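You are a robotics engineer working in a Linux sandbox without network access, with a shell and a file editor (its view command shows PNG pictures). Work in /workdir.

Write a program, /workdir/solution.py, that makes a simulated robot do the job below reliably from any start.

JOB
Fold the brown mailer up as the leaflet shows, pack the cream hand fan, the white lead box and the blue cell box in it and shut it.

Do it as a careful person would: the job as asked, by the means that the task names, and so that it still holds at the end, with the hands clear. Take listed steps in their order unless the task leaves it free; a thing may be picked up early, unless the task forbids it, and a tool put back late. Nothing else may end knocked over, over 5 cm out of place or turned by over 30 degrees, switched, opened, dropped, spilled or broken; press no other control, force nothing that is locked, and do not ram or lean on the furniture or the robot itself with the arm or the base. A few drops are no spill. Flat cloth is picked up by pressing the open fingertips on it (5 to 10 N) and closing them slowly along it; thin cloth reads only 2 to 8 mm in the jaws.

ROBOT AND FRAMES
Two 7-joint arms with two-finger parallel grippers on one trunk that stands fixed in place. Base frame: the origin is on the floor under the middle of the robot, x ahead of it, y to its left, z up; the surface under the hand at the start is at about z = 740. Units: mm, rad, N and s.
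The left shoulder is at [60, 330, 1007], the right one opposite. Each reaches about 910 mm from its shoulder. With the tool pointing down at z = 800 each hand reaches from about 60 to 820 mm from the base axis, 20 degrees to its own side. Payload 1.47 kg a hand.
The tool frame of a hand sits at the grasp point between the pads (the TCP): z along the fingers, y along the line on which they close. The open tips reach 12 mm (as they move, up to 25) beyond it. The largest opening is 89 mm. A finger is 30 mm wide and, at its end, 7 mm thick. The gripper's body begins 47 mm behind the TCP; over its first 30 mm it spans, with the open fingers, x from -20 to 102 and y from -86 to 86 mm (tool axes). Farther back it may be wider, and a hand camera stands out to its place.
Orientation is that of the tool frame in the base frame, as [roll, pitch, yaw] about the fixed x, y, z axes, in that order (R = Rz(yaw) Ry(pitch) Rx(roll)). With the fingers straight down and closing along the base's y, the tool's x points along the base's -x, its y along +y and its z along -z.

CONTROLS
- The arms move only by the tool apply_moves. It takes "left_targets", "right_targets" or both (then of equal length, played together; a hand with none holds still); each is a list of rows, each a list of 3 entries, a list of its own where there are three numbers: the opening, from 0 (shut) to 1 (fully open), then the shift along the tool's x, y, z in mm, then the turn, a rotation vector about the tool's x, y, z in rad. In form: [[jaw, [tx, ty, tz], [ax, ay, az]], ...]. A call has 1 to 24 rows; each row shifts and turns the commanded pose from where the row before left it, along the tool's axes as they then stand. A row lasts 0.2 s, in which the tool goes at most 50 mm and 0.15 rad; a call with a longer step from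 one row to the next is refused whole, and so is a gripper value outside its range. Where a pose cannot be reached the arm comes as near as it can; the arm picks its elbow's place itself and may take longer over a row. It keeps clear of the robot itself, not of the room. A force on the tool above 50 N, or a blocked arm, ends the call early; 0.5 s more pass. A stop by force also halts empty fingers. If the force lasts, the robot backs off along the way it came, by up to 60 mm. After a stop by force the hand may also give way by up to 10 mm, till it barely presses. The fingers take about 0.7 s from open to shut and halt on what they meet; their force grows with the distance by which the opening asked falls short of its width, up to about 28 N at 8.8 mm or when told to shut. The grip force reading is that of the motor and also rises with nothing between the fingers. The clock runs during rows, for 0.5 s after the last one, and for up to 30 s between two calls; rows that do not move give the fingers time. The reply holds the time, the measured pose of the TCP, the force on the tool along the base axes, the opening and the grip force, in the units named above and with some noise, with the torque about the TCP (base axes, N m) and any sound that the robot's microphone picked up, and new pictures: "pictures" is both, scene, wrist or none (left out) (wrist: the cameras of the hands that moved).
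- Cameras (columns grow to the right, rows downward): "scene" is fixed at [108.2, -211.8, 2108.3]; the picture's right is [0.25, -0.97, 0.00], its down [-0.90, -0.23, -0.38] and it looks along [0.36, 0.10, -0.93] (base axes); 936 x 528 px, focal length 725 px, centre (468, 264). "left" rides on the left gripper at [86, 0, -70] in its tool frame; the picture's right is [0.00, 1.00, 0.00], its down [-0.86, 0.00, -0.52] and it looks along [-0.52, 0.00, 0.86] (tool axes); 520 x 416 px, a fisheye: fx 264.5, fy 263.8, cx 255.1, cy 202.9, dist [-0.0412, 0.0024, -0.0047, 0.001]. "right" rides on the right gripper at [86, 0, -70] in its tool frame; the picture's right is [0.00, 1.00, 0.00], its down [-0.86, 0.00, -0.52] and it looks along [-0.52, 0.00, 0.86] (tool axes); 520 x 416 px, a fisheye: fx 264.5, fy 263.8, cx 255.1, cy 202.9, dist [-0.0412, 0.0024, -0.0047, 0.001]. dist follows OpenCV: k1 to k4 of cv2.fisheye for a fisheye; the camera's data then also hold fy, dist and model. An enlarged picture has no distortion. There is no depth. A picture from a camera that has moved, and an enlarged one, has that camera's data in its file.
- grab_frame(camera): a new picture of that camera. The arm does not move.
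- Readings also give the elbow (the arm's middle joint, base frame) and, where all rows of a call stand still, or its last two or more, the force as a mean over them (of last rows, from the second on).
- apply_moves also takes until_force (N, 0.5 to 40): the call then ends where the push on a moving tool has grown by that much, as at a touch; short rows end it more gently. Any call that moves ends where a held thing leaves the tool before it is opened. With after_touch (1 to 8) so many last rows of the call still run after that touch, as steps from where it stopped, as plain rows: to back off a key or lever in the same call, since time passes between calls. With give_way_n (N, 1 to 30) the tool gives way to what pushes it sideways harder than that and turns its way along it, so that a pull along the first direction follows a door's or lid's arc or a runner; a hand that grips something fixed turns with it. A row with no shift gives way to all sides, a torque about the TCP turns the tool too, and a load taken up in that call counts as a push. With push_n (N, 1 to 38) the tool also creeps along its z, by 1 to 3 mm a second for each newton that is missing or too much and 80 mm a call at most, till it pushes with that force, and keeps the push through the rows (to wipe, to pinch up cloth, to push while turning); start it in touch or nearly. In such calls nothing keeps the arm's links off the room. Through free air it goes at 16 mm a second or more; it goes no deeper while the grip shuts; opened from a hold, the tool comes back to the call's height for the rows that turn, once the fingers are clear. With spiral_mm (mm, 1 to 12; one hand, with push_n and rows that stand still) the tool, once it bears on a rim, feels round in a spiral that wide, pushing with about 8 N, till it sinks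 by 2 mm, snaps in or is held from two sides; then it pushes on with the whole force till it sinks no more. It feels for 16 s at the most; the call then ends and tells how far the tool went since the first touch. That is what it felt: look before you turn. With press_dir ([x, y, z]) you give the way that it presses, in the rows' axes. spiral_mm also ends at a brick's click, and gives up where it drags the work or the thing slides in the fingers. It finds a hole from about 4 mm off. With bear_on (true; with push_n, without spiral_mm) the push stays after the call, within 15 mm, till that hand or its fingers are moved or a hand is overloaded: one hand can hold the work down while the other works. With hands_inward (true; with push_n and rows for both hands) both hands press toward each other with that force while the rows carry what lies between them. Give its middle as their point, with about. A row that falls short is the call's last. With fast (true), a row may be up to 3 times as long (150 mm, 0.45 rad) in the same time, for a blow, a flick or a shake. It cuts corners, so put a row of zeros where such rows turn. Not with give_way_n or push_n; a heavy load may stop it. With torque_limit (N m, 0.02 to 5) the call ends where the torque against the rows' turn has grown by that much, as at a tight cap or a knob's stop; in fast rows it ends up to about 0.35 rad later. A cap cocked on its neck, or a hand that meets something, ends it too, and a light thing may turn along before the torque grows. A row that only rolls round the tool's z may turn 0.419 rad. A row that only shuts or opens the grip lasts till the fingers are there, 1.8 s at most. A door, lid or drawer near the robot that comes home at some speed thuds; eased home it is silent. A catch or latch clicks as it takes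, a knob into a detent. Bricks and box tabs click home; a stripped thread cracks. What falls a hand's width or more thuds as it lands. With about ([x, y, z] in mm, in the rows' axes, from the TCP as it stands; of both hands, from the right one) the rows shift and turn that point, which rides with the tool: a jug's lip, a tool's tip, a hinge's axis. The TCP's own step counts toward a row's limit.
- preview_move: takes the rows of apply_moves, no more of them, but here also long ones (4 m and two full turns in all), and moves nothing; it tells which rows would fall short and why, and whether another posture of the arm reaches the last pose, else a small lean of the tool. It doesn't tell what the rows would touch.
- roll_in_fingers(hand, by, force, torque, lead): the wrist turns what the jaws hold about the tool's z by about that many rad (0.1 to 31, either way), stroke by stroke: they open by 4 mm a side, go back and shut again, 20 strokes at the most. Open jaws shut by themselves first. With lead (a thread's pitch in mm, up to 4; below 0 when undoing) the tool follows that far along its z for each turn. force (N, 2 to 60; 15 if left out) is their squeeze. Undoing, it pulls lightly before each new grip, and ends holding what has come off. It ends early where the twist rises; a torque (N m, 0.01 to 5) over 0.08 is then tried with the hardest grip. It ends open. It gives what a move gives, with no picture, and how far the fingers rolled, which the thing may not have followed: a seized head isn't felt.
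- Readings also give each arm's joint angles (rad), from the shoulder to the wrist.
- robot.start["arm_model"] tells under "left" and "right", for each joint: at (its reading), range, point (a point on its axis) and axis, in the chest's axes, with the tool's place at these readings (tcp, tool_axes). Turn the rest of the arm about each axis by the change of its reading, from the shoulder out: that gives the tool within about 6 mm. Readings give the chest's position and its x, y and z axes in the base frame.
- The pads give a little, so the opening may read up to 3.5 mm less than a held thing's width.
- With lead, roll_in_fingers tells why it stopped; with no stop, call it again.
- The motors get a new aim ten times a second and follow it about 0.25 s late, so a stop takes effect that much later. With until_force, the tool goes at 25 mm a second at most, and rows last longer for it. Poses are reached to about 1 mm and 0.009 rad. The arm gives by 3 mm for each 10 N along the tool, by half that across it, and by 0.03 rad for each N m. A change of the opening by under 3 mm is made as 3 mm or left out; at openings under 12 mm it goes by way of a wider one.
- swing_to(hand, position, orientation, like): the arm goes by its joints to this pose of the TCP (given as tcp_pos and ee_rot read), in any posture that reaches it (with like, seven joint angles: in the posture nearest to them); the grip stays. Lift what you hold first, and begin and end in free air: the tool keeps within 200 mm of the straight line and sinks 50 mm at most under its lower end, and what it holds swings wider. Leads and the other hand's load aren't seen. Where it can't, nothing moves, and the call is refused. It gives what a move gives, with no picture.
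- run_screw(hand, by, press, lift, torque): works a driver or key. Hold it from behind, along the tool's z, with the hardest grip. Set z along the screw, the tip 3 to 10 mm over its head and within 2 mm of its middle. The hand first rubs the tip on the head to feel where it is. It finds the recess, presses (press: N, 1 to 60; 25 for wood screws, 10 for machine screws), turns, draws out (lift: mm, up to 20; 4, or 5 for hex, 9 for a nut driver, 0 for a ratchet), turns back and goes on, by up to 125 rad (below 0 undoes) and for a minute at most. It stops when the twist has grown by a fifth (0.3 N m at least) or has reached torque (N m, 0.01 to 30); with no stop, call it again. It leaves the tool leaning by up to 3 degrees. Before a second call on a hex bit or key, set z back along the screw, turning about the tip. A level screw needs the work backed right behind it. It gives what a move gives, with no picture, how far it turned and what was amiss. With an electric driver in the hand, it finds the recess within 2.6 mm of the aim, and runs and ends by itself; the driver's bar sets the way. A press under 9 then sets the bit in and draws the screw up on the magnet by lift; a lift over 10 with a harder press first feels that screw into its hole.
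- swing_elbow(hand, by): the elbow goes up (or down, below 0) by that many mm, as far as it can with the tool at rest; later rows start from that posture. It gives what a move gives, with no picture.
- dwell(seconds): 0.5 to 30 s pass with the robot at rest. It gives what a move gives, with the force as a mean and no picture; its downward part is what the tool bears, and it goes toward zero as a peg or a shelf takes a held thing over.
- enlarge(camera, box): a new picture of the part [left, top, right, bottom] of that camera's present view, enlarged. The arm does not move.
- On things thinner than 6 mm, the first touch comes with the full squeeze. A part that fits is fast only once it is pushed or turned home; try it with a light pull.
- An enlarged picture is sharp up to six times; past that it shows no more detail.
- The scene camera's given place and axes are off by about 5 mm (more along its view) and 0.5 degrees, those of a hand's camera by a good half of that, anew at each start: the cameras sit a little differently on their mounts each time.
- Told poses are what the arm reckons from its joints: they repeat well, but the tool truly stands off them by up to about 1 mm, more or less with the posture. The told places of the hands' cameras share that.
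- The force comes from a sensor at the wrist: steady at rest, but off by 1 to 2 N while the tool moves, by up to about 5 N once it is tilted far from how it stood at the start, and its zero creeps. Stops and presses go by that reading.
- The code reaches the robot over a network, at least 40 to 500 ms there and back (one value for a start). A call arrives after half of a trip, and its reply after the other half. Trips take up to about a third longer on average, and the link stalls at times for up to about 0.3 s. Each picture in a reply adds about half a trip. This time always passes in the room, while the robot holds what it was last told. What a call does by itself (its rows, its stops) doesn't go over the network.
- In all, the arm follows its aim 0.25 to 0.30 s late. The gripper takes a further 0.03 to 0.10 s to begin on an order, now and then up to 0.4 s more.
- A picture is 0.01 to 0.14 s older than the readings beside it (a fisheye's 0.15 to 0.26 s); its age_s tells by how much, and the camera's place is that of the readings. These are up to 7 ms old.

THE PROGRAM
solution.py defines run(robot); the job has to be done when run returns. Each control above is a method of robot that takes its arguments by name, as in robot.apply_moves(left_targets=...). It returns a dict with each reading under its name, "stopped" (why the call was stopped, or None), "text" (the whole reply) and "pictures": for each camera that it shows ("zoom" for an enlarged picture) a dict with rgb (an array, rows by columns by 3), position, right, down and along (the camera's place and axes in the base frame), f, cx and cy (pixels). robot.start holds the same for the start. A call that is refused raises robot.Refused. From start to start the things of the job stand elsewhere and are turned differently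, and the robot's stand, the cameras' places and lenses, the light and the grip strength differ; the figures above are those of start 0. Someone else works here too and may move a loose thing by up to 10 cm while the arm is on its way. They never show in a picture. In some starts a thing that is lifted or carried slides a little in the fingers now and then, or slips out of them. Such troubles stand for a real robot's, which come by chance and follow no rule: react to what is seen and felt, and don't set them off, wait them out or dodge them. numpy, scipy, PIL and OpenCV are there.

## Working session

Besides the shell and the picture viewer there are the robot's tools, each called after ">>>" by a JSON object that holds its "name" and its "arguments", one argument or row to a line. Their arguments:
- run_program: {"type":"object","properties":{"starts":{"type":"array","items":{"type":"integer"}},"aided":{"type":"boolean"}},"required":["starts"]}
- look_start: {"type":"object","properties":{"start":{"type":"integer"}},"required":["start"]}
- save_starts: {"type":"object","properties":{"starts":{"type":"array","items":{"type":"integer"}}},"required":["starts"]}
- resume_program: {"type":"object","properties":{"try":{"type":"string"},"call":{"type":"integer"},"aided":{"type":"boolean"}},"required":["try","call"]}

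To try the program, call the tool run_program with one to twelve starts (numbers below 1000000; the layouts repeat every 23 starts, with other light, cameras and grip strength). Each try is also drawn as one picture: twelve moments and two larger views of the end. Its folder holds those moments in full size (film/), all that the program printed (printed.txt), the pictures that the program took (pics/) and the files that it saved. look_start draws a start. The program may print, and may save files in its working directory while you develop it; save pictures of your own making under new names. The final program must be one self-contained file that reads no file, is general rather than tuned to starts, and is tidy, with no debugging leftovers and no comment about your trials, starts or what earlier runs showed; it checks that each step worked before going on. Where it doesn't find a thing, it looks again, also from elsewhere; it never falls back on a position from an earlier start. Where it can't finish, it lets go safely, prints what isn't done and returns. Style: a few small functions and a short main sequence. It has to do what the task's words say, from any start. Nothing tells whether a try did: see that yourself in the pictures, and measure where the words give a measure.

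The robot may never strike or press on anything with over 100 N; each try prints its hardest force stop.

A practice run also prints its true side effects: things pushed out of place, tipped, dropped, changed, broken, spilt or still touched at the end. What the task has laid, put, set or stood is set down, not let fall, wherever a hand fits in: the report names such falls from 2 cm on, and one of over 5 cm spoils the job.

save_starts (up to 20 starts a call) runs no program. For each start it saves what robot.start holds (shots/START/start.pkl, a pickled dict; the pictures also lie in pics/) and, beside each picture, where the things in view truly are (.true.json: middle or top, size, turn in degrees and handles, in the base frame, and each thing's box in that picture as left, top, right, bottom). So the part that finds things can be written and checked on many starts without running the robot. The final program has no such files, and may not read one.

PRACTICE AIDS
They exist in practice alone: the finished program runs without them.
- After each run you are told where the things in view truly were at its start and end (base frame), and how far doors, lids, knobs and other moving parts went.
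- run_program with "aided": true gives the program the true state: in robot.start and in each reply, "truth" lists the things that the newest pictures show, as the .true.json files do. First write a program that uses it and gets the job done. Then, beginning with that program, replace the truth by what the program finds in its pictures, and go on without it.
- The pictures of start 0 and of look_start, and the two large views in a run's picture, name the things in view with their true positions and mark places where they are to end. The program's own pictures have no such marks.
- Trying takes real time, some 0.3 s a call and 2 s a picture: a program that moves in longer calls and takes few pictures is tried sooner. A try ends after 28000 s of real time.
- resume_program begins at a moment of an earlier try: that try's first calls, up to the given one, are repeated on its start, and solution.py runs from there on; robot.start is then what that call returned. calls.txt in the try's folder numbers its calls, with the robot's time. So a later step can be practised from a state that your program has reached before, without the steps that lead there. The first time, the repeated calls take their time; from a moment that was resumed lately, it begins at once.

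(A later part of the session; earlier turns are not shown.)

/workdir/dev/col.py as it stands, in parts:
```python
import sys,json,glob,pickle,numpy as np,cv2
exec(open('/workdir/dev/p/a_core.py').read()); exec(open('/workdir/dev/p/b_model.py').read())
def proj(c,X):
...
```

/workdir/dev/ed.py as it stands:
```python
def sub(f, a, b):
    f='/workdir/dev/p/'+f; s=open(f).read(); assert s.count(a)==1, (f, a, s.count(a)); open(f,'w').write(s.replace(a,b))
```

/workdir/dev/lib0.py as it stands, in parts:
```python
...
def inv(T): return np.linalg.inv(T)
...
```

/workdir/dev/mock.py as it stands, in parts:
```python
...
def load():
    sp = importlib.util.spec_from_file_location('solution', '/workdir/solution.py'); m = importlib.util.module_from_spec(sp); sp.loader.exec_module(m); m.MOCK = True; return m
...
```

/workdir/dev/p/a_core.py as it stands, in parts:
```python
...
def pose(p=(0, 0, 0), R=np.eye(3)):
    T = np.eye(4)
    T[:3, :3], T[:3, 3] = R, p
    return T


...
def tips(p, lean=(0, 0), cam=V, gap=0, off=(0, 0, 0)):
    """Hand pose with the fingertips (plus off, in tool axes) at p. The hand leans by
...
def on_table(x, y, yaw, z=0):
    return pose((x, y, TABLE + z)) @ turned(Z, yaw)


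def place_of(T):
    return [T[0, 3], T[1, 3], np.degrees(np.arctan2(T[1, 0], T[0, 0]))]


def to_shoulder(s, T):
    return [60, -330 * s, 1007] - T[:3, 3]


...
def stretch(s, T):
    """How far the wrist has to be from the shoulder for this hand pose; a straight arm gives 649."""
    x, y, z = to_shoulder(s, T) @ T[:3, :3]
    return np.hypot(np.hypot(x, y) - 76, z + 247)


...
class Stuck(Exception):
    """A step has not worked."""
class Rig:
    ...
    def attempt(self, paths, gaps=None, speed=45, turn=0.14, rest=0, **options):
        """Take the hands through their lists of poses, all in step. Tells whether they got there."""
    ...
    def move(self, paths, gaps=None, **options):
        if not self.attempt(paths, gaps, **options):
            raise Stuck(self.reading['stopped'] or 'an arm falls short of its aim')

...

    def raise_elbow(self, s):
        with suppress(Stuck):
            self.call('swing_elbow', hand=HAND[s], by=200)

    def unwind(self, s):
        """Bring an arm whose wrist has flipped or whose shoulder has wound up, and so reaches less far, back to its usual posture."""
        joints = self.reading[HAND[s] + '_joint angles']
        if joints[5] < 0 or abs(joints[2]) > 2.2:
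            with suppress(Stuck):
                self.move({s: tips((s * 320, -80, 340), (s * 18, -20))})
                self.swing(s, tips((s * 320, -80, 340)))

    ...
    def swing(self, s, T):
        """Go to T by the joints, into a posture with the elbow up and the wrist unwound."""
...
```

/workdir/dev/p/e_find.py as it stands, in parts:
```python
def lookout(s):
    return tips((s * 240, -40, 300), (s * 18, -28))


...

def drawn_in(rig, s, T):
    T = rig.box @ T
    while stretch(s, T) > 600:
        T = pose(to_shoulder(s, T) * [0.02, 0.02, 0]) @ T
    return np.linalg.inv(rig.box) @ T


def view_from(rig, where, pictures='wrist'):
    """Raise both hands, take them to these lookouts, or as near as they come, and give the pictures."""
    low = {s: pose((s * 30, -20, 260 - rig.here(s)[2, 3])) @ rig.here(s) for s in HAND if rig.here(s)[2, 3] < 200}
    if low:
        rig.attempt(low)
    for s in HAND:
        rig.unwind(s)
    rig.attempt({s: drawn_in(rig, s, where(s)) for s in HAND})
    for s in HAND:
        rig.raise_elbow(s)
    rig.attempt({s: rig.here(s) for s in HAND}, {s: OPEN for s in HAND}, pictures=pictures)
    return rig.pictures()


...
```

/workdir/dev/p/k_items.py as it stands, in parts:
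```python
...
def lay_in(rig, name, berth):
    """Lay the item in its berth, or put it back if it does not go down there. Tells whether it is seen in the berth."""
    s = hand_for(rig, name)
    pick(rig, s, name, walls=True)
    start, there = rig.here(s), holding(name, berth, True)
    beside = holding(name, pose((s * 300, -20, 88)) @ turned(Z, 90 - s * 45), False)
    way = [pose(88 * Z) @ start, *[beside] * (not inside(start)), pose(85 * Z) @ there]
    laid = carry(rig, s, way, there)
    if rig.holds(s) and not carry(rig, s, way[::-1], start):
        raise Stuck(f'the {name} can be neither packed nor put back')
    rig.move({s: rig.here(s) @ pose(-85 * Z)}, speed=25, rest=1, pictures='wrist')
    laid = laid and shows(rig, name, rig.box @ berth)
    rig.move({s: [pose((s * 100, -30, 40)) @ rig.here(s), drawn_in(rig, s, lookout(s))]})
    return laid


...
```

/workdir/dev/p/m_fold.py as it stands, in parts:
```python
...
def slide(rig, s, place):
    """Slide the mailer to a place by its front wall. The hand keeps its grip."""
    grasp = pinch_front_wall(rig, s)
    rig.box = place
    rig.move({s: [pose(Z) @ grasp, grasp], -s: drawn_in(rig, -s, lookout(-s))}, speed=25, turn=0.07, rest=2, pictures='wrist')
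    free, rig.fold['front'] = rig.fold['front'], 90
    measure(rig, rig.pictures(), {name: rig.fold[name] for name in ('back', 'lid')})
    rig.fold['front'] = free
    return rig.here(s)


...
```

```bash
cd /workdir; ls runs | tail -8; cat dev/lg dev/cut dev/gist; dev/lg 089 . 200 | tail -45
```

```text
082_start18
083_start63
084_start63
085_start63
086_start63
087_start18
088_start18
089_start18
#!/bin/bash
# lg RUN : the gist of each log of a run
for d in /workdir/runs/$1_*; do echo "### $(basename $d)"; grep -E "${2:-LOOK|==|!!|moved|calib|set down}" $d/log.txt | grep -v -E "was asked|by asked" | cut -c1-${3:-220}; done
#!/bin/bash
# cut RUNDIR FROM TO [N]: a part of a log
sed -n "/$2/,/$3/p" /workdir/runs/$1/log.txt | grep -v -E "raise_elbow|view_from|drag_to_edge" | sed 's/; the commanded.*//; s/the force on the tool changed by asked./touch/' | cut -c1-${5:-190} | head -${4:-60}
#!/bin/bash
# gist RUN : slips, retries and stops of each try of a run
for d in /workdir/runs/$1_*; do echo -n "$(basename $d): "; grep -E "^==|^slid|left the tool|^set down|^lid top|its limit|out of reach|refused" $d/log.txt | sed -E 's/^== (raise the|turn the|fold the|bend the|lead the)? ?//; s/ears in/ears/; s/^[0-9]+ t[0-9]+ ([a-z_]+):[0-9]+ (.*)!! stopped in row ([0-9]+).*left the tool.*/[SLIP \1 row \3 \2]/; s/^([0-9]+) t[0-9]+ ([a-z_]+):.*out of reach.*/[reach \1 \2]/; s/^([0-9]+) t[0-9]+ ([a-z_]+):.*its limit.*/[LIMIT \1 \2]/; s/set down (-?[0-9]+).*/d\1/; s/slid (-?[0-9]+).*/s\1/; s/ F\[[^]]*\]//g; s/ (wall|in)$//' | tr '\n' ';'; echo; done
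97 t237 fold_front_wall:825 r[  97 -110   28] F[0 0 0] g89
98 t239 fold_front_wall:826 r[  98 -102    4] F[0 0 0] g89
felt -1.18
100 t243 fold_front_wall:832 r[100 -86  43] F[ 1 -4 -3] g89
101 t246 fold_front_wall:833 r[99 -8 68] F[ 0 -3  3] g89
102 t249 fold_front_wall:834 r[99 14 50] F[-2 -7  8] g89
103 t251 fold_front_wall:835 r[ 99 -66 123] F[0 0 0] g89
104 t252 fold_front_wall:836 l[-25  50 108] F[-1  1  1] g89
105 t254 view_from:446 l[-54  30 250] F[0 1 0] g89 r[129 -87 248] F[-1  0  0] g89
106 t258 unwind:200 l[-281  -65  335] F[0 0 1] g89 !! left hand out of reach, approached as far as the arm can: row 11 (row 11: the arm would meet the robot's body; short by 24.0 mm and 0.122 rad)
107 t259 view_from:449 l[-280  -65  334] F[0 0 1] g89 r[138 -94 257] F[-1  0  0] g89 !! left hand out of reach, approached as far as the arm can: row 2 (row 2: the arm would meet the robot's body; sho
110 t262 view_from:452 l[-280  -65  334] F[0 0 1] g89 r[138 -94 257] F[0 0 0] g89
LOOK [487.4 256.6 -24.2] moved [0.4 2.1 0.5] miss 0.007 seen 0.83 l=0 f=73 b=-1 | true d=[ 2.1 -0.8  0.2] t0 fw=74 lfe=-4 rfe=-4
== raise the back wall
111 t268 pinch_front_wall:841 r[ 62 -90 108] F[0 0 0] g70
112 t270 pinch_front_wall:842 r[ 62 -76  49] F[0 0 0] g70
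113 t272 pinch_front_wall:843 r[ 60 -76  43] F[0 0 1] g3
114 t273 slide:852 l[-170 -251  334] F[0 0 1] g89 r[ 92 -39  43] F[0 0 1] g3 !! left hand out of reach, approached as far as the arm can: row 1 (row 1: the arm would meet the robot's body; short by 16
115 t275 let_go:213 r[ 93 -39  42] F[0 0 0] g19
116 t276 let_go:215 l[-171 -268  375] F[0 0 1] g89 !! left hand out of reach, approached as far as the arm can: row 3 (row 3: joint 3, 7 at its end (1 is at the shoulder); short by 10.0 mm and 0.0 rad
117 t278 let_go:215 r[110 -27 109] F[0 0 0] g19
118 t280 view_from:446 r[139 -46 235] F[ 0 -1  0] g19
119 t281 unwind:200 l[-177 -258  374] F[0 0 1] g89 !! left hand out of reach, approached as far as the arm can: row 1 (row 1: joint 3, 7 at its end (1 is at the shoulder); short by 23.0 mm and 0.087 r
120 t284 view_from:449 l[-243  -45  310] F[0 0 1] g89 r[240 -39 298] F[0 0 0] g19
123 t290 view_from:452 l[-243  -45  310] F[-1  0  1] g89 r[243 -45 310] F[ 0 -1  0] g88
LOOK [579.9 337.4 -65.8] moved [-35.7  99.7  -0.4] miss 0.311 seen 0.99 l=87 f=7 b=34 rbe=-113 lbe=1 | true d=[  34.3 -107.5   39.8] t0 fw=74 lfe=-4 rfe=-4
LOOK [577.6 338.7 -67.7] moved [-37.8  98.1  -2.4] miss 0.264 seen 0.99 l=-84 f=10 b=27 rbe=-116 lbe=8 | true d=[  40.1 -104.6   41.7] t0 fw=74 lfe=-4 rfe=-4
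LOOK [577.9 341.1 -66.4] moved [-39.9  99.3  -1.1] miss 0.303 seen 0.99 l=91 f=9 b=30 rbe=143 lbe=3 | true d=[  39.7 -106.7   40.4] t0 fw=74 lfe=-4 rfe=-4
LOOK [579.4 340.6 -68.9] moved [-38.8 100.5  -3.6] miss 0.261 seen 0.99 l=-89 f=8 b=31 rbe=-117 lbe=7 | true d=[  43.3 -106.1   42.9] t0 fw=74 lfe=-4 rfe=-4
124 t300 unwind:200 l[-322  -83  351] F[0 0 1] g89
125 t305 unwind:201 l[-319  -80  352] F[0 0 0] g89 r[243 -45 310] F[0 0 0] g88
126 t308 view_from:449 l[-192   20  313] F[-1  0  0] g89 r[211 -68 312] F[0 0 0] g88
129 t312 view_from:452 l[-192   20  313] F[0 0 0] g89 r[212 -68 312] F[ 0 -1  0] g88
LOOK [568.3 355.2 -73.1] moved [-56.7  96.6  -7.8] miss 0.276 seen 0.97 l=81 f=10 b=42 rbe=30 lbe=-3 | true d=[ 68.1 -96.3  47.1] t0 fw=74 lfe=-4 rfe=-4
LOOK [563.5 333.3 -62. ] moved [-38.8  83.    3.3] miss 0.270 seen 0.98 l=-66 f=16 b=21 rbe=-112 lbe=5 | true d=[ 31.2 -93.   36. ] t0 fw=74 lfe=-4 rfe=-4
LOOK [574.2 337.1 -67.8] moved [-37.8  94.4  -2.5] miss 0.295 seen 0.97 l=109 f=10 b=14 rbe=131 lbe=-1 | true d=[  39.9 -100.8   41.8] t0 fw=74 lfe=-4 rfe=-4
LOOK [562.1 334.9 -61.3] moved [-40.8  82.4   4. ] miss 0.259 seen 0.98 l=-55 f=15 b=13 rbe=-112 lbe=7 | true d=[ 32.2 -92.9  35.3] t0 fw=74 lfe=-4 rfe=-4
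130 t324 view_from:449 l[-243  -46  311] F[0 0 1] g89 r[243 -45 310] F[0 0 0] g88
133 t328 view_from:452 l[-244  -46  311] F[-1  0  1] g89 r[242 -45 310] F[0 0 0] g88
LOOK [579.8 337.4 -66.2] moved [-35.7  99.6  -0.8] miss 0.312 seen 0.99 l=90 f=11 b=32 rbe=-113 lbe=1 | true d=[  35.  -107.2   40.2] t0 fw=74 lfe=-4 rfe=-4
LOOK [575.  336.7 -68.1] moved [-37.1  94.9  -2.8] miss 0.269 seen 0.99 l=-88 f=9 b=30 rbe=-116 lbe=9 | true d=[  39.9 -101.2   42.1] t0 fw=74 lfe=-4 rfe=-4
LOOK [578.4 339.3 -67.5] moved [-38.   99.1  -2.1] miss 0.304 seen 0.99 l=96 f=10 b=26 rbe=-121 lbe=7 | true d=[  39.8 -105.8   41.5] t0 fw=74 lfe=-4 rfe=-4
LOOK [574.6 336.8 -67.4] moved [-37.3  94.6  -2.1] miss 0.270 seen 0.99 l=-81 f=10 b=26 rbe=-121 lbe=9 | true d=[  38.8 -101.3   41.4] t0 fw=74 lfe=-4 rfe=-4
134 t339 let_go:215 l[-263  -78  369] F[0 1 1] g89
135 t341 let_go:215 r[262 -76 369] F[0 0 0] g88
```

```bash
cd /workdir; cat dev/mock.py | head -120; cat dev/jn.py; cat dev/ed.py
```

```text
import sys, pickle, json, glob, numpy as np, importlib.util, io, contextlib
from scipy.spatial.transform import Rotation as Rot
sys.path.insert(0, '/workdir/dev')
from lib0 import fk, ik, LO, HI, pose
EDGES = dict(zip(range(23), [350,200,300,300,300,350,400,300,350,300,200,300,300,400,350,350,300,300,450,350,300,300,300]))
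STRAIGHT = 0.85
class Mock:
    class Refused(Exception): pass
    def __init__(s, n):
        s.start = pickle.load(open(f'/workdir/shots/{n}/start.pkl', 'rb')); s.tr = {}
        for f in glob.glob(f'/workdir/shots/{n}/pics/*.true.json'):
            for v in json.load(open(f)).values():
                if isinstance(v, list): s.tr.update({x['name']: x for x in v})
        s.q = {h: np.array(s.start[h + '_joint angles']) for h in ('left', 'right')}
        s.T = {h: pose(s.start[h + '_tcp_pos'], Rot.from_euler('xyz', s.start[h + '_ee_rot']).as_matrix()) for h in s.q}
        s.gap = {h: 88.8 for h in s.q}; s.t = 0; s.n = 0; s.bad = {}; s.log = []
    def names(s):
        f = sys._getframe(); names = []
        while f:
            if f.f_code.co_filename.endswith('solution.py'): names.append((f.f_code.co_name, f.f_lineno, f.f_locals))
            f = f.f_back
        return [n for n in names if n[0] not in ('f', 'call', 'move', 'attempt', 'shift', 'grip', 'press', 'bear', 'lift', 'swing')]
    def reply(s):
        s.n += 1; N = s.names(); width = next((s.m.ITEMS[n[2]['name']].width for n in N if n[0] in ('pick', 'park', 'pack')), 3)
        r = dict(time=s.t, stopped=None, text='', pictures=s.start['pictures'], heard='click, click')
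        for h in s.q:
            r[h + '_tcp_pos'] = s.T[h][:3, 3].tolist(); r[h + '_ee_rot'] = Rot.from_matrix(s.T[h][:3, :3]).as_euler('xyz').tolist()
            r[h + '_finger_gap'] = s.gap[h] or width; r[h + '_contact_force'] = [0, 0, 0.]; r[h + '_joint angles'] = s.q[h].tolist()
        return r
    def solve(s, h, key):
        q, e = ik(h, s.T[h], s.q[h], np.array([0, 0.2, -0.2, 0, 0, 0, 0]), 25)
        if q[3] < 0.45: q2 = q.copy(); q2[1] -= 0.3; q2[3] = 1.0; q, e = ik(h, s.T[h], q2, np.array([0, 0.2, -0.2, 0, 0, 0, 0]), 25)
        s.q[h] = q; m = np.minimum(q - LO, HI - q)
        why = 'reach' if e > 0.01 else f'J{m.argmin()+1}' if m.min() < 0.08 else 'straight' if q[3] < STRAIGHT else None
        if why: s.bad.setdefault(f'{key} {h[0]} {why}', 0); s.bad[f'{key} {h[0]} {why}'] += 1
    def apply_moves(s, left_targets=None, right_targets=None, **kw):
        rows = {h: r for h, r in (('left', left_targets), ('right', right_targets)) if r}; key = '%s:%d' % s.names()[0][:2]
        for i in range(len(next(iter(rows.values())))):
            for h, r in rows.items():
                j, d, w = r[i]; assert np.linalg.norm(d) <= 50.01 and np.linalg.norm(w) <= 0.1501 and 0 <= j <= 1
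                s.T[h] = s.T[h] @ pose(d, Rot.from_rotvec(w).as_matrix()); s.gap[h] = j * 88.8; s.solve(h, key)
            s.t += 0.2; s.log.append((key, dict(s.T), dict(s.gap), dict(s.q)))
        s.t += 0.7
        return s.reply()
    def swing_to(s, hand, position, orientation, like=None):
        s.T[hand] = pose(position, Rot.from_euler('xyz', orientation).as_matrix()); s.q[hand] = ik(hand, s.T[hand], like)[0]; s.solve(hand, 'swing'); s.t += 4
        return s.reply()
    def __getattr__(s, k): return lambda **a: s.reply()
def load():
    sp = importlib.util.spec_from_file_location('solution', '/workdir/solution.py'); m = importlib.util.module_from_spec(sp); sp.loader.exec_module(m); m.MOCK = True; return m
def play(m, n):
    r = Mock(n); r.m = m; b = r.tr['brown mailer']; yaw = -45 if n == 18 else -90
    def place(k): x = r.tr[k]; return m.on_table(*x['centre'][:2], x['yaw'] + 90 * ('fan' in k))
    def measure(rig, pictures, e, w=0):
        if any(x[0] == 'drag_to_edge' for x in r.names()): rig.box = m.overhanging(rig)
        rig.fold.update({**e, **({'lid': 88} if e.get('lid', 0) > 70 else {})}); return True
    def item(rig, k, p, w): rig.items.setdefault(k, place(k)); return True
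    m.search_blank = lambda *a: place('brown mailer'); m.calibrate = lambda *a: True; m.measure = measure; m.search_item = item; m.shows = lambda *a: True; m.SNAP = ()
    m.find_edge = lambda *a: m.on_table(0, 0, yaw) @ m.pose(EDGES[n] * m.V); m.sight = lambda rig, k, p, g, *a, **b: (g, 0, 1)
    m.votes = lambda rig, p, frame, reach, step, *a: np.float32(np.add.outer(frame[:3, 1] @ rig.edge[:3, 1] * np.arange(-reach, reach + 1, step), frame[:3, 0] @ rig.edge[:3, 1] * np.arange(-reach, reach + 1, step)) + (frame - rig.edge)[:3, 3] @ rig.edge[:3, 1] > 0)
    plain = m.__dict__.setdefault('plain_reach', m.within_reach); r.tilts = {}
    def reach(s, T):
        P = plain(s, T); d = np.degrees(np.linalg.norm(m.step_between(T, P)[1]))
        if d > 0.5: k = '%s:%d' % [x for x in r.names() if x[0] not in ('<listcomp>', '<dictcomp>')][0][:2] + m.HAND[s][0]; r.tilts[k] = max(r.tilts.get(k, 0), round(d))
        return P
    m.within_reach = reach
    out = io.StringIO()
    with contextlib.redirect_stdout(out): m.run(r)
    return r, out.getvalue()
if __name__ == '__main__':
    m = load()
    for n in map(int, sys.argv[1:]):
        r, out = play(m, n); print(n, EDGES[n], f'{r.t:.0f}s {r.n} calls', sum('park' in l for l in m.DevRig.me.lines) // 2, 'parked', r.bad, 'tilts', r.tilts, out[:out.index('[')])
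import pickle,zlib,sys,glob,re,numpy as np
np.set_printoptions(precision=1,suppress=True,linewidth=200,floatmode='fixed',sign=' ')
d=glob.glob(f'/workdir/runs/{sys.argv[1]}')[0]; L=pickle.load(open(d+'/tape.pkl','rb')); pat=sys.argv[2]; last=None
for l in open(d+'/log.txt'):
    m=re.match(r'(\d+) t\d+ (\S+)',l)
    if m and re.search(pat,m[2]):
        r=pickle.loads(zlib.decompress(L[int(m[1])][1]))
        if 'left_elbow' in r: print(m[1],m[2][:22].ljust(22),*(f"{np.array(r[h+'_joint angles'])} {np.int32(r[h+'_elbow'])}" for h in ('left','right')))
def sub(f, a, b):
    f='/workdir/dev/p/'+f; s=open(f).read(); assert s.count(a)==1, (f, a, s.count(a)); open(f,'w').write(s.replace(a,b))
```

```bash
cd /workdir/dev; python3 - <<'E'
from ed import sub
sub('e_find.py', '''def drawn_in(rig, s, T):
    T = rig.box @ T
    while stretch(s, T) > 600:
        T = pose(to_shoulder(s, T) * [0.02, 0.02, 0]) @ T
    return np.linalg.inv(rig.box) @ T


''', '')
sub('e_find.py', "drawn_in(rig, s, where(s))", "rig.handy(s, where(s))")
sub('k_items.py', "drawn_in(rig, s, lookout(s))", "rig.handy(s, lookout(s))")
sub('a_core.py', '''    def raise_elbow(self, s):''', '''    def handy(self, s, T):
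        """A pose high over the mailer, brought round the mailer and drawn in until the arm reaches it with ease."""
        x, y, yaw = place_of(self.box)
        T = on_table(x, y, np.clip(yaw, -112, -68)) @ T
        while stretch(s, T) > 600:
            T = pose(to_shoulder(s, T) * [0.02, 0.02, 0]) @ T
        return np.linalg.inv(self.box) @ T

    def raise_elbow(self, s):''')
sub('a_core.py', '''                self.move({s: tips((s * 320, -80, 340), (s * 18, -20))})
                self.swing(s, tips((s * 320, -80, 340)))''', '''                self.move({s: self.handy(s, tips((s * 320, -80, 340), (s * 18, -20)))})
                self.swing(s, self.handy(s, tips((s * 320, -80, 340))))''')
sub('m_fold.py', '''    rig.move({s: [pose(Z) @ grasp, grasp], -s: drawn_in(rig, -s, lookout(-s))}, speed=25, turn=0.07, rest=2, pictures='wrist')
''', '''    if not rig.attempt({s: [pose(Z) @ grasp, grasp], -s: rig.handy(-s, lookout(-s))}, speed=25, turn=0.07, rest=2, pictures='wrist'):
        rig.box = on_table(*place_of(rig.aim[s] @ np.linalg.inv(grasp)))
        raise Stuck('the mailer does not slide all the way')
''')
E
cd ..; dev/mk; grep -n drawn_in solution.py; python3 - <<'E'
import json,glob
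for n in range(23):
    for f in glob.glob(f'/workdir/shots/{n}/pics/*scene*.true.json'):
        for v in json.load(open(f)).values():
            if isinstance(v,list):
                for x in v:
                    if x['name']=='brown mailer': print(n,[round(c) for c in x['centre'][:2]],x['yaw'],end='; ')
E
timeout 500 python3 dev/mock.py 18 0 1 | cut -c1-900
```

```text
0 [495, -150] -64.0; 1 [350, 66] -97.0; 2 [479, -7] -65.0; 3 [428, -12] -78.0; 4 [452, 93] -78.0; 5 [514, 52] -69.0; 6 [530, -21] -84.0; 7 [495, 70] -87.0; 8 [519, -93] -119.0; 9 [416, 52] -85.0; 10 [378, 1] -82.0; 11 [477, -23] -93.0; 12 [484, 29] -114.0; 13 [508, -63] -86.0; 14 [525, 75] -99.0; 15 [504, 82] -60.0; 16 [440, 95] -102.0; 17 [493, 33] -98.0; 18 [424, 477] -25.0; 19 [505, -117] -77.0; 20 [421, -23] -101.0; 21 [450, 19] -84.0; 22 [473, 145] -72.0; 18 450 537s 289 calls 1 parked {} tilts {'pinch_front_wall:843r': 1, 'fold_ears:941r': 3, 'fold_ears:940r': 1, 'fold_side:985r': 7, 'fold_side:987r': 7, 'fold_side:988r': 7, 'fold_wings:1011r': 2, 'fold_tuck:1038l': 3, 'lead_flap_in:1060r': 14, 'lead_flap_in:1061r': 18, 'lead_flap_in:1066r': 14} 
0 350 454s 247 calls 0 parked {'carry:674 l J7': 2, 'carry:676 l J7': 8, 'carry:677 l J7': 6, 'carry:681 l J7': 1, 'lay_in:738 l J7': 5, 'lay_in:740 l J7': 3} tilts {} 
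1 200 512s 286 calls 1 parked {'pinch_front_wall:843 l J4': 1, 'carry:674 l J7': 2, 'carry:676 l J7': 8, 'carry:677 l J7': 6, 'carry:681 l J7': 1, 'lay_in:738 l J7': 5, 'lay_in:740 l J7': 3} tilts {} 
```

```bash
cd /workdir/dev; python3 - <<'E'
from ed import sub
sub('a_core.py', "np.clip(yaw, -112, -68)", "np.clip(yaw, -120, -60)")
E
cd ..; dev/rp
```

```text
REPLAY = None
```

>>> {"name": "run_program", "arguments": {
  "starts": [18,16,17,19,20],
  "aided": true
}}

```text
start 18: the program ran to its end; ended at 666 s after 291 calls; force stops 0; side effects: none; picture: runs/090_start18/film.png
truly, at the start (base frame, mm): brown mailer middle [424.0, 477.0, 741.0], turned -25.0 degrees; cream hand fan middle [313.0, 741.0, 761.0], turned -75.0 degrees; brown mailer inside top [425.0, 480.0, 743.0], turned -25.0 degrees; white lead box middle [576.0, 190.0, 750.0], turned 52.0 degrees; blue cell box middle [709.0, 331.0, 751.0], turned 60.0 degrees; brown mailer front wall middle [376.0, 377.0, 741.0], turned to 0.0 degrees (shut 90.0, open 0.0); brown mailer left front ear middle [241.0, 442.0, 741.0], turned to -0.0 degrees (shut 90.0, open 0.0); brown mailer left outer wall middle [286.0, 542.0, 741.0], turned to 0.0 degrees (shut 90.0, open 0.0); brown mailer left wall top middle [252.0, 558.0, 741.0], turned to 0.0 degrees (shut 90.0, open 0.0); brown mailer left inner wall middle [219.0, 574.0, 741.0], turned to 0.0 degrees (shut 90.0, open 0.0); brown mailer back wall middle [471.0, 577.0, 741.0], turned to -0.0 degrees (shut 90.0, open 0.0); brown mailer left back ear middle [335.0, 640.0, 741.0], turned to 0.0 degrees (shut 90.0, open 0.0); brown mailer right front ear middle [512.0, 314.0, 741.0], turned to -0.0 degrees (shut 90.0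, open 0.0); brown mailer right outer wall middle [561.0, 411.0, 741.0], turned to 0.0 degrees (shut 90.0, open 0.0); brown mailer right wall top middle [595.0, 396.0, 741.0], turned to 0.0 degrees (shut 90.0, open 0.0); brown mailer right back ear middle [606.0, 511.0, 741.0], turned to 0.0 degrees (shut 90.0, open 0.0)
truly, at the end (base frame, mm): brown mailer middle [512.0, 267.0, 741.0], turned -90.0 degrees; cream hand fan middle [255.0, 786.0, 761.0], turned -75.0 degrees; brown mailer inside top [516.0, 267.0, 743.0], turned -90.0 degrees; white lead box middle [143.0, 626.0, 750.0], turned 53.0 degrees; blue cell box middle [80.0, 692.0, 751.0], turned 60.0 degrees; brown mailer tuck flap middle [593.0, 267.0, 990.0], turned to -0.0 degrees (shut 90.0, open 0.0); brown mailer left lid wing middle [591.0, 400.0, 887.0], turned to 1.9 degrees (shut 90.0, open 0.0); brown mailer right lid wing middle [591.0, 134.0, 887.0], turned to -0.4 degrees (shut 90.0, open 0.0); brown mailer lid middle [591.0, 267.0, 884.0], turned to -0.1 degrees (shut 90.0, open 0.0); brown mailer left wall top middle [513.0, 382.0, 810.0], turned to 86.3 degrees (shut 90.0, open 0.0); brown mailer right wall top middle [512.0, 152.0, 810.0], turned to 85.8 degrees (shut 90.0, open 0.0); brown mailer left outer wall middle [513.0, 386.0, 776.0], turned to 89.6 degrees (shut 90.0, open 0.0); brown mailer right outer wall middle [512.0, 149.0, 776.0], turned to 89.6 degrees (shut 90.0, open 0.0); brown mailer left inner wall middle [513.0, 379.0, 776.0], turned to 93.1 degrees (shut 90.0, open 0.0); brown mailer right inner wall middle [512.0, 156.0, 776.0], turned to 93.6 degrees (shut 90.0, open 0.0); brown mailer back wall middle [589.0, 267.0, 776.0], turned to 89.0 degrees (shut 90.0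, open 0.0)
truly, parts that move: brown mailer front wall turns from 90 (shut) to 0 (open) degrees: 0 at the start, 0 to 142.2 on the way, 89.3 at the end; brown mailer left front ear turns from 90 (shut) to 0 (open) degrees: -0 at the start, -14.6 to 159.4 on the way, 89.6 at the end; brown mailer left outer wall turns from 90 (shut) to 0 (open) degrees: 0 at the start, -0.3 to 90.2 on the way, 89.6 at the end; brown mailer left wall top turns from 90 (shut) to 0 (open) degrees: 0 at the start, 0 to 99 on the way, 86.3 at the end; brown mailer left inner wall turns from 90 (shut) to 0 (open) degrees: 0 at the start, 0 to 107.8 on the way, 93.1 at the end; brown mailer back wall turns from 90 (shut) to 0 (open) degrees: -0 at the start, -0.3 to 161.3 on the way, 89 at the end; brown mailer left back ear turns from 90 (shut) to 0 (open) degrees: 0 at the start, -75.4 to 157.8 on the way, 89.6 at the end; brown mailer right front ear turns from 90 (shut) to 0 (open) degrees: -0 at the start, -14.6 to 158.2 on the way, 89.6 at the end
Trouble in trying to raise the front wall: an arm falls short of its aim
Trouble in trying to pack the cream hand fan: the cream hand fan is not to be seen
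Stopped: the cream hand fan is not to be seen. Not done: pack items, bend lid flaps, shut lid
['== pack the cream hand fan'] 760s real

start 16: the program ran to its end; ended at 669 s after 296 calls; force stops 1, the hardest at 50 N; side effects: none; picture: runs/090_start16/film.png
truly, at the start (base frame, mm): brown mailer middle [440.0, 95.0, 741.0], turned -102.0 degrees; cream hand fan middle [562.0, 361.0, 761.0], turned -107.0 degrees; brown mailer inside top [444.0, 94.0, 743.0], turned -102.0 degrees; white lead box middle [523.0, -210.0, 750.0], turned -137.0 degrees; blue cell box middle [418.0, -308.0, 751.0], turned -57.0 degrees; brown mailer left front ear middle [365.0, 265.0, 741.0], turned to -0.0 degrees (shut 90.0, open 0.0); brown mailer left outer wall middle [472.0, 244.0, 741.0], turned to 0.0 degrees (shut 90.0, open 0.0); brown mailer left wall top middle [480.0, 281.0, 741.0], turned to 0.0 degrees (shut 90.0, open 0.0); brown mailer right inner wall middle [392.0, -126.0, 741.0], turned to 0.0 degrees (shut 90.0, open 0.0); brown mailer right wall top middle [399.0, -90.0, 741.0], turned to 0.0 degrees (shut 90.0, open 0.0); brown mailer front wall middle [332.0, 119.0, 741.0], turned to 0.0 degrees (shut 90.0, open 0.0); brown mailer left inner wall middle [488.0, 317.0, 741.0], turned to 0.0 degrees (shut 90.0, open 0.0); brown mailer right outer wall middle [407.0, -54.0, 741.0], turned to 0.0 degrees (shut 90.0, open 0.0); brown mailer right back ear middle [515.0, -75.0, 741.0], turned to 0.0 degrees (shut 90.0, open 0.0); brown mailer left back ear middle [578.0, 218.0, 741.0], turned to 0.0 degrees (shut 90.0, open 0.0); brown mailer back wall middle [548.0, 72.0, 741.0], turned to -0.0 degrees (shut 90.0, open 0.0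)
truly, at the end (base frame, mm): brown mailer middle [458.0, 0.0, 741.0], turned -87.0 degrees; brown mailer inside top [462.0, 0.0, 743.0], turned -87.0 degrees; brown mailer left wall top middle [452.0, 115.0, 810.0], turned to 87.3 degrees (shut 90.0, open 0.0); brown mailer right wall top middle [465.0, -115.0, 810.0], turned to 87.7 degrees (shut 90.0, open 0.0); brown mailer left outer wall middle [452.0, 119.0, 776.0], turned to 89.6 degrees (shut 90.0, open 0.0); brown mailer left lid wing middle [451.0, 103.0, 782.0], turned to 99.2 degrees (shut 90.0, open 0.0); brown mailer right outer wall middle [465.0, -118.0, 776.0], turned to 89.6 degrees (shut 90.0, open 0.0); brown mailer right lid wing middle [462.0, -104.0, 782.0], turned to 95.8 degrees (shut 90.0, open 0.0); brown mailer left inner wall middle [452.0, 111.0, 776.0], turned to 92.1 degrees (shut 90.0, open 0.0); brown mailer right inner wall middle [464.0, -111.0, 776.0], turned to 91.7 degrees (shut 90.0, open 0.0); brown mailer lid middle [459.0, 0.0, 808.0], turned to 90.1 degrees (shut 90.0, open 0.0); brown mailer tuck flap middle [384.0, -4.0, 776.0], turned to 89.5 degrees (shut 90.0, open 0.0); brown mailer front wall middle [381.0, -4.0, 775.0], turned to 89.2 degrees (shut 90.0, open 0.0); brown mailer back wall middle [534.0, 4.0, 776.0], turned to 91.0 degrees (shut 90.0, open 0.0)
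truly, parts that move: brown mailer left front ear turns from 90 (shut) to 0 (open) degrees: -0 at the start, -18.2 to 158.9 on the way, 89.6 at the end; brown mailer left outer wall turns from 90 (shut) to 0 (open) degrees: 0 at the start, -0.1 to 90.1 on the way, 89.6 at the end; brown mailer left wall top turns from 90 (shut) to 0 (open) degrees: 0 at the start, 0 to 99 on the way, 87.3 at the end; brown mailer right inner wall turns from 90 (shut) to 0 (open) degrees: 0 at the start, 0 to 108.7 on the way, 91.7 at the end; brown mailer right wall top turns from 90 (shut) to 0 (open) degrees: 0 at the start, 0 to 98.5 on the way, 87.7 at the end; brown mailer front wall turns from 90 (shut) to 0 (open) degrees: 0 at the start, 0 to 143.6 on the way, 89.2 at the end; brown mailer left inner wall turns from 90 (shut) to 0 (open) degrees: 0 at the start, 0 to 106.8 on the way, 92.1 at the end; brown mailer right outer wall turns from 90 (shut) to 0 (open) degrees: 0 at the start, -0.1 to 90 on the way, 89.6 at the end
Trouble in trying to turn the right ears in: stopped in row 3 (right hand): the force on the tool passed its limit at 50 N (the readings are from after the stop); the commanded pose is now the measured one
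['== lead the tuck flap in'] 783s real

start 17: the program ran to its end; ended at 656 s after 290 calls; force stops 0; side effects: none; picture: runs/090_start17/film.png
truly, at the start (base frame, mm): brown mailer middle [493.0, 33.0, 741.0], turned -98.0 degrees; cream hand fan middle [606.0, 447.0, 761.0], turned -129.0 degrees; brown mailer inside top [497.0, 32.0, 743.0], turned -98.0 degrees; white lead box middle [469.0, -301.0, 750.0], turned 133.0 degrees; blue cell box middle [625.0, -226.0, 751.0], turned 153.0 degrees; brown mailer right inner wall middle [461.0, -192.0, 741.0], turned to 0.0 degrees (shut 90.0, open 0.0); brown mailer right wall top middle [467.0, -155.0, 741.0], turned to 0.0 degrees (shut 90.0, open 0.0); brown mailer right outer wall middle [472.0, -118.0, 741.0], turned to 0.0 degrees (shut 90.0, open 0.0); brown mailer right front ear middle [364.0, -100.0, 741.0], turned to -0.0 degrees (shut 90.0, open 0.0); brown mailer left front ear middle [406.0, 197.0, 741.0], turned to -0.0 degrees (shut 90.0, open 0.0); brown mailer left outer wall middle [515.0, 184.0, 741.0], turned to 0.0 degrees (shut 90.0, open 0.0); brown mailer left wall top middle [520.0, 221.0, 741.0], turned to 0.0 degrees (shut 90.0, open 0.0); brown mailer left inner wall middle [525.0, 257.0, 741.0], turned to 0.0 degrees (shut 90.0, open 0.0); brown mailer right back ear middle [580.0, -131.0, 741.0], turned to 0.0 degrees (shut 90.0, open 0.0); brown mailer front wall middle [384.0, 48.0, 741.0], turned to 0.0 degrees (shut 90.0, open 0.0); brown mailer left back ear middle [623.0, 166.0, 741.0], turned to 0.0 degrees (shut 90.0, open 0.0)
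truly, at the end (base frame, mm): brown mailer middle [452.0, 4.0, 741.0], turned -88.0 degrees; brown mailer inside top [456.0, 4.0, 743.0], turned -88.0 degrees; blue cell box middle [444.0, -50.0, 754.0], turned 110.0 degrees; brown mailer left wall top middle [448.0, 119.0, 810.0], turned to 87.7 degrees (shut 90.0, open 0.0); brown mailer right wall top middle [456.0, -111.0, 810.0], turned to 86.0 degrees (shut 90.0, open 0.0); brown mailer right lid wing middle [454.0, -100.0, 785.0], turned to 96.2 degrees (shut 90.0, open 0.0); brown mailer left lid wing middle [447.0, 106.0, 785.0], turned to 100.5 degrees (shut 90.0, open 0.0); brown mailer left outer wall middle [448.0, 123.0, 776.0], turned to 89.6 degrees (shut 90.0, open 0.0); brown mailer right outer wall middle [456.0, -114.0, 776.0], turned to 89.6 degrees (shut 90.0, open 0.0); brown mailer left inner wall middle [448.0, 115.0, 776.0], turned to 91.7 degrees (shut 90.0, open 0.0); brown mailer right inner wall middle [455.0, -107.0, 776.0], turned to 93.4 degrees (shut 90.0, open 0.0); brown mailer lid middle [453.0, 4.0, 810.0], turned to 89.3 degrees (shut 90.0, open 0.0); brown mailer tuck flap middle [378.0, 2.0, 780.0], turned to 90.2 degrees (shut 90.0, open 0.0); brown mailer front wall middle [375.0, 2.0, 775.0], turned to 89.2 degrees (shut 90.0, open 0.0); brown mailer back wall middle [528.0, 7.0, 776.0], turned to 90.1 degrees (shut 90.0, open 0.0)
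truly, parts that move: brown mailer right inner wall turns from 90 (shut) to 0 (open) degrees: 0 at the start, 0 to 107.8 on the way, 93.4 at the end; brown mailer right wall top turns from 90 (shut) to 0 (open) degrees: 0 at the start, 0 to 99 on the way, 86 at the end; brown mailer right outer wall turns from 90 (shut) to 0 (open) degrees: 0 at the start, -0.1 to 90.1 on the way, 89.6 at the end; brown mailer right front ear turns from 90 (shut) to 0 (open) degrees: -0 at the start, -18.7 to 157.8 on the way, 89.6 at the end; brown mailer left front ear turns from 90 (shut) to 0 (open) degrees: -0 at the start, -18.7 to 158.3 on the way, 89.6 at the end; brown mailer left outer wall turns from 90 (shut) to 0 (open) degrees: 0 at the start, -0.1 to 90.2 on the way, 89.6 at the end; brown mailer left wall top turns from 90 (shut) to 0 (open) degrees: 0 at the start, 0 to 99.1 on the way, 87.7 at the end; brown mailer left inner wall turns from 90 (shut) to 0 (open) degrees: 0 at the start, 0 to 107.4 on the way, 91.7 at the end
['== lead the tuck flap in'] 766s real

start 19: the program ran to its end; ended at 685 s after 275 calls; force stops 0; side effects: none; picture: runs/090_start19/film.png
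truly, at the start (base frame, mm): brown mailer middle [505.0, -117.0, 741.0], turned -77.0 degrees; cream hand fan middle [553.0, 300.0, 761.0], turned -57.0 degrees; brown mailer inside top [509.0, -116.0, 743.0], turned -77.0 degrees; white lead box middle [466.0, -455.0, 750.0], turned 144.0 degrees; blue cell box middle [762.0, -303.0, 751.0], turned -65.0 degrees; brown mailer left wall top middle [462.0, 68.0, 741.0], turned to 0.0 degrees (shut 90.0, open 0.0); brown mailer left inner wall middle [454.0, 104.0, 741.0], turned to 0.0 degrees (shut 90.0, open 0.0); brown mailer left outer wall middle [470.0, 31.0, 741.0], turned to 0.0 degrees (shut 90.0, open 0.0); brown mailer left back ear middle [578.0, 53.0, 741.0], turned to 0.0 degrees (shut 90.0, open 0.0); brown mailer left front ear middle [365.0, 4.0, 741.0], turned to -0.0 degrees (shut 90.0, open 0.0); brown mailer left lid wing middle [691.0, 62.0, 741.0], turned to 0.0 degrees (shut 90.0, open 0.0); brown mailer back wall middle [613.0, -92.0, 741.0], turned to -0.0 degrees (shut 90.0, open 0.0); brown mailer right front ear middle [432.0, -288.0, 741.0], turned to -0.0 degrees (shut 90.0, open 0.0); brown mailer right inner wall middle [556.0, -338.0, 741.0], turned to 0.0 degrees (shut 90.0, open 0.0); brown mailer right wall top middle [548.0, -302.0, 741.0], turned to 0.0 degrees (shut 90.0, open 0.0); brown mailer front wall middle [397.0, -142.0, 741.0], turned to 0.0 degrees (shut 90.0, open 0.0)
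truly, at the end (base frame, mm): brown mailer middle [448.0, -7.0, 741.0], turned -92.0 degrees; cream hand fan middle [449.0, 2.0, 764.0], turned 31.0 degrees; white lead box middle [392.0, -56.0, 753.0], turned 89.0 degrees; blue cell box middle [439.0, -61.0, 754.0], turned -75.0 degrees; brown mailer left wall top middle [452.0, 108.0, 810.0], turned to 86.4 degrees (shut 90.0, open 0.0); brown mailer right wall top middle [443.0, -122.0, 810.0], turned to 88.8 degrees (shut 90.0, open 0.0); brown mailer left outer wall middle [452.0, 111.0, 776.0], turned to 89.6 degrees (shut 90.0, open 0.0); brown mailer left lid wing middle [450.0, 94.0, 782.0], turned to 102.5 degrees (shut 90.0, open 0.0); brown mailer right outer wall middle [443.0, -125.0, 776.0], turned to 89.6 degrees (shut 90.0, open 0.0); brown mailer right lid wing middle [443.0, -111.0, 782.0], turned to 97.2 degrees (shut 90.0, open 0.0); brown mailer left inner wall middle [452.0, 104.0, 776.0], turned to 93.0 degrees (shut 90.0, open 0.0); brown mailer right inner wall middle [444.0, -118.0, 776.0], turned to 90.6 degrees (shut 90.0, open 0.0); brown mailer lid middle [448.0, -7.0, 807.0], turned to 90.5 degrees (shut 90.0, open 0.0); brown mailer front wall middle [371.0, -4.0, 775.0], turned to 89.2 degrees (shut 90.0, open 0.0); brown mailer tuck flap middle [374.0, -4.0, 775.0], turned to 89.1 degrees (shut 90.0, open 0.0); brown mailer back wall middle [524.0, -10.0, 776.0], turned to 91.0 degrees (shut 90.0, open 0.0)
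truly, parts that move: brown mailer left wall top turns from 90 (shut) to 0 (open) degrees: 0 at the start, 0 to 99.1 on the way, 86.4 at the end; brown mailer left inner wall turns from 90 (shut) to 0 (open) degrees: 0 at the start, 0 to 107.2 on the way, 93 at the end; brown mailer left outer wall turns from 90 (shut) to 0 (open) degrees: 0 at the start, -0.1 to 90.1 on the way, 89.6 at the end; brown mailer left back ear turns from 90 (shut) to 0 (open) degrees: 0 at the start, -75.1 to 158.4 on the way, 89.7 at the end; brown mailer left front ear turns from 90 (shut) to 0 (open) degrees: -0 at the start, -15.4 to 159.1 on the way, 89.6 at the end; brown mailer left lid wing turns from 90 (shut) to 0 (open) degrees: 0 at the start, -0.7 to 172 on the way, 102.5 at the end; brown mailer back wall turns from 90 (shut) to 0 (open) degrees: -0 at the start, -0.2 to 161.3 on the way, 91 at the end; brown mailer right front ear turns from 90 (shut) to 0 (open) degrees: -0 at the start, -15.4 to 157.1 on the way, 89.6 at the end
['== lead the tuck flap in'] 766s real

start 20: the program ran to its end; ended at 734 s after 300 calls; force stops 1, the hardest at 50 N; side effects: none; picture: runs/090_start20/film.png
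truly, at the start (base frame, mm): brown mailer middle [421.0, -23.0, 741.0], turned -101.0 degrees; cream hand fan middle [519.0, 374.0, 761.0], turned -126.0 degrees; brown mailer inside top [425.0, -23.0, 743.0], turned -101.0 degrees; white lead box middle [361.0, -387.0, 750.0], turned -10.0 degrees; blue cell box middle [617.0, -298.0, 751.0], turned -32.0 degrees; brown mailer left front ear middle [343.0, 145.0, 741.0], turned to -0.0 degrees (shut 90.0, open 0.0); brown mailer left outer wall middle [451.0, 127.0, 741.0], turned to 0.0 degrees (shut 90.0, open 0.0); brown mailer right wall top middle [385.0, -209.0, 741.0], turned to 0.0 degrees (shut 90.0, open 0.0); brown mailer left wall top middle [458.0, 164.0, 741.0], turned to 0.0 degrees (shut 90.0, open 0.0); brown mailer right outer wall middle [392.0, -172.0, 741.0], turned to 0.0 degrees (shut 90.0, open 0.0); brown mailer front wall middle [313.0, -1.0, 741.0], turned to 0.0 degrees (shut 90.0, open 0.0); brown mailer right inner wall middle [378.0, -245.0, 741.0], turned to 0.0 degrees (shut 90.0, open 0.0); brown mailer right back ear middle [500.0, -190.0, 741.0], turned to 0.0 degrees (shut 90.0, open 0.0); brown mailer left inner wall middle [465.0, 200.0, 741.0], turned to 0.0 degrees (shut 90.0, open 0.0); brown mailer right front ear middle [285.0, -149.0, 741.0], turned to -0.0 degrees (shut 90.0, open 0.0); brown mailer left back ear middle [557.0, 104.0, 741.0], turned to 0.0 degrees (shut 90.0, open 0.0)
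truly, at the end (base frame, mm): brown mailer middle [453.0, 10.0, 741.0], turned -87.0 degrees; cream hand fan middle [456.0, 21.0, 764.0], turned 38.0 degrees; white lead box middle [404.0, -41.0, 753.0], turned -88.0 degrees; blue cell box middle [450.0, -45.0, 754.0], turned -69.0 degrees; brown mailer right wall top middle [459.0, -105.0, 810.0], turned to 86.5 degrees (shut 90.0, open 0.0); brown mailer left wall top middle [447.0, 125.0, 810.0], turned to 86.1 degrees (shut 90.0, open 0.0); brown mailer right outer wall middle [459.0, -109.0, 776.0], turned to 89.6 degrees (shut 90.0, open 0.0); brown mailer right lid wing middle [457.0, -94.0, 782.0], turned to 97.9 degrees (shut 90.0, open 0.0); brown mailer left outer wall middle [447.0, 128.0, 776.0], turned to 89.6 degrees (shut 90.0, open 0.0); brown mailer left lid wing middle [446.0, 112.0, 782.0], turned to 101.2 degrees (shut 90.0, open 0.0); brown mailer right inner wall middle [459.0, -101.0, 776.0], turned to 92.9 degrees (shut 90.0, open 0.0); brown mailer left inner wall middle [447.0, 121.0, 776.0], turned to 93.3 degrees (shut 90.0, open 0.0); brown mailer lid middle [453.0, 10.0, 808.0], turned to 90.3 degrees (shut 90.0, open 0.0); brown mailer tuck flap middle [379.0, 6.0, 775.0], turned to 89.3 degrees (shut 90.0, open 0.0); brown mailer front wall middle [376.0, 6.0, 775.0], turned to 89.2 degrees (shut 90.0, open 0.0); brown mailer back wall middle [529.0, 14.0, 776.0], turned to 91.1 degrees (shut 90.0, open 0.0)
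truly, parts that move: brown mailer left front ear turns from 90 (shut) to 0 (open) degrees: -0 at the start, -16.7 to 159.4 on the way, 89.6 at the end; brown mailer left outer wall turns from 90 (shut) to 0 (open) degrees: 0 at the start, -0.1 to 90.2 on the way, 89.6 at the end; brown mailer right wall top turns from 90 (shut) to 0 (open) degrees: 0 at the start, -0.1 to 98.8 on the way, 86.5 at the end; brown mailer left wall top turns from 90 (shut) to 0 (open) degrees: 0 at the start, 0 to 99 on the way, 86.1 at the end; brown mailer right outer wall turns from 90 (shut) to 0 (open) degrees: 0 at the start, -0.1 to 90 on the way, 89.6 at the end; brown mailer front wall turns from 90 (shut) to 0 (open) degrees: 0 at the start, 0 to 142.8 on the way, 89.2 at the end; brown mailer right inner wall turns from 90 (shut) to 0 (open) degrees: 0 at the start, -0.1 to 107.7 on the way, 92.9 at the end; brown mailer right back ear turns from 90 (shut) to 0 (open) degrees: 0 at the start, -75.7 to 166.2 on the way, 89.7 at the end
Trouble in trying to turn the right ears in: stopped in row 3 (right hand): the force on the tool passed its limit at 50 N (the readings are from after the stop); the commanded pose is now the measured one
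['== lead the tuck flap in'] 800s real
```

```bash
cd /workdir; dev/gist 090 | cut -c1-900; for d in 090_start16 090_start20; do dev/cut $d "== turn the right" "== turn the left" 22 200; done
```

```text
090_start16: d0;d-0;d0;front;back;s0;right ears;[LIMIT 106 fold_ears];right ears;left ears;right side;s0;left side;s0;pack the cream hand fan;d10;pack the white lead box;d2;pack the blue cell box;d0;wings;tuck flap;tuck flap;lid top -0.0751;
090_start17: [SLIP carry row 5 r[375  28  64] g0 ];d-0;d-0;front;back;s0;right ears;left ears;right side;s0;left side;s0;pack the cream hand fan;d7;pack the white lead box;d3;pack the blue cell box;d-0;wings;tuck flap;tuck flap;[SLIP lead_flap_in row 6 r[ -2 -38  86] g56 ];lid top 4.42;
090_start18: d-1;d-0;d-0;front;[reach 65 drag_to_edge];[reach 68 view_from];front;back;s0;right ears;left ears;right side;s0;left side;s0;pack the cream hand fan;
090_start19: d0;d1;front;back;s0;right ears;left ears;right side;s0;left side;s0;pack the cream hand fan;d7;pack the white lead box;d4;pack the blue cell box;d6;wings;tuck flap;tuck flap;lid top -0.775;
090_start20: d1;d-0;front;back;s0;right ears;[LIMIT 108 fold_ears];right ears;left ears;right side;s1;left side;s0;pack the cream hand fan;d7;pack the white lead box;d3;pack the blue cell box;d-0;wings;tuck flap;tuck flap;lid top -0.0751;
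== turn the right ears in
96 t222 fold_ears:938 l[-65 -12  43] F[0 0 0] g0 r[195 164  75] F[0 0 0] g0
97 t224 fold_ears:940 l[-65  13   8] F[0 0 0] g0
98 t226 fold_ears:940 l[-65  14   3] F[-5 -4 16] g0
99 t227 fold_ears:940 l[-65  14   3] F[-2 -2 16] g0
100 t228 fold_ears:941 r[115 164  75] F[0 0 0] g0
101 t229 fold_ears:943 r[115 134  83] F[0 0 0] g0
102 t230 fold_ears:944 r[115 135  35] F[0 0 0] g0
103 t236 fold_ears:945 r[69 61 39] F[ 0 -2 -1] g0
104 t239 fold_ears:946 r[205  43 111] F[0 0 0] g0
105 t241 fold_ears:943 r[ 142 -128   80] F[0 0 0] g0
106 t242 fold_ears:944 r[ 141 -129   13] F[0 0 0] g0 !! stopped in row 3 (right hand): the force on the tool passed its limit at 50 N (the reading
107 t245 let_go:223 r[ 160 -128   81] F[0 0 0] g0
108 t246 let_go:223 l[-65  13  73] F[0 0 0] g0
LOOK [451.7   4.2 -88.2] moved [ 2.1 -2.8 -0.1] miss 0.030 seen 0.98 l=2 f=66 b=82 rfe=65 rbe=86 | true d=[-0.8  1.3  0.2] t0 lfe=-3 rbe=88 rfe=-5
== turn the right ears in
114 t262 fold_ears:938 l[-66 -11  43] F[0 0 0] g0 r[195 162  76] F[0 0 0] g0
115 t264 fold_ears:940 l[-66  15   7] F[0 0 0] g0
116 t266 fold_ears:940 l[-65  15   2] F[-3 -4 16] g0
117 t267 fold_ears:940 l[-65  15   2] F[-1 -2 16] g0
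118 t268 fold_ears:941 r[116 162  76] F[0 0 0] g0
119 t269 fold_ears:943 r[115 132  85] F[0 0 0] g0
== turn the right ears in
98 t242 fold_ears:938 l[-64 -11  43] F[0 0 0] g0 r[193 165  75] F[ 1 -1  0] g0
99 t243 fold_ears:940 l[-64  14   7] F[-1  0  0] g0
100 t245 fold_ears:940 l[-64  15   2] F[-4 -5 18] g0
101 t246 fold_ears:940 l[-64  15   2] F[-2 -2 17] g0
102 t248 fold_ears:941 r[114 165  75] F[ 1 -1  0] g0
103 t249 fold_ears:943 r[112 134  84] F[ 0 -1  0] g0
104 t250 fold_ears:944 r[113 135  36] F[ 1 -1  0] g0
105 t256 fold_ears:945 r[68 61 39] F[ 0 -1  0] g0
106 t259 fold_ears:946 r[204  43 110] F[ 1 -1  0] g0
107 t261 fold_ears:943 r[ 141 -127   80] F[0 0 0] g0
108 t263 fold_ears:944 r[ 141 -127   12] F[0 0 0] g0 !! stopped in row 3 (right hand): the force on the tool passed its limit at 50 N (the reading
109 t265 let_go:223 r[ 159 -127   80] F[0 0 0] g0
110 t266 let_go:223 l[-65  14  72] F[-1  0  0] g0
112 t271 unwind:208 l[-321  -80  339] F[-2  0 -1] g0
113 t279 unwind:209 l[-320  -80  340] F[-1  0  0] g0 r[ 189 -147  235] F[0 0 0] g0
LOOK [453.3  10.7 -88.1] moved [-0.5  0.4  0. ] miss 0.012 seen 0.99 l=-1 f=66 b=85 rfe=-2 rbe=82 | true d=[ 0.6 -0.3  0.1] t0 rbe=87
== turn the right ears in
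118 t294 fold_ears:938 l[-67 -11  42] F[-1  0  0] g0 r[195 161  75] F[ 1 -1  0] g0
119 t297 fold_ears:940 l[-66  15   7] F[-1  0  0] g0
120 t299 fold_ears:940 l[-66  15   2] F[-5 -5 18] g0
121 t300 fold_ears:940 l[-66  15   2] F[-1 -1 16] g0
```

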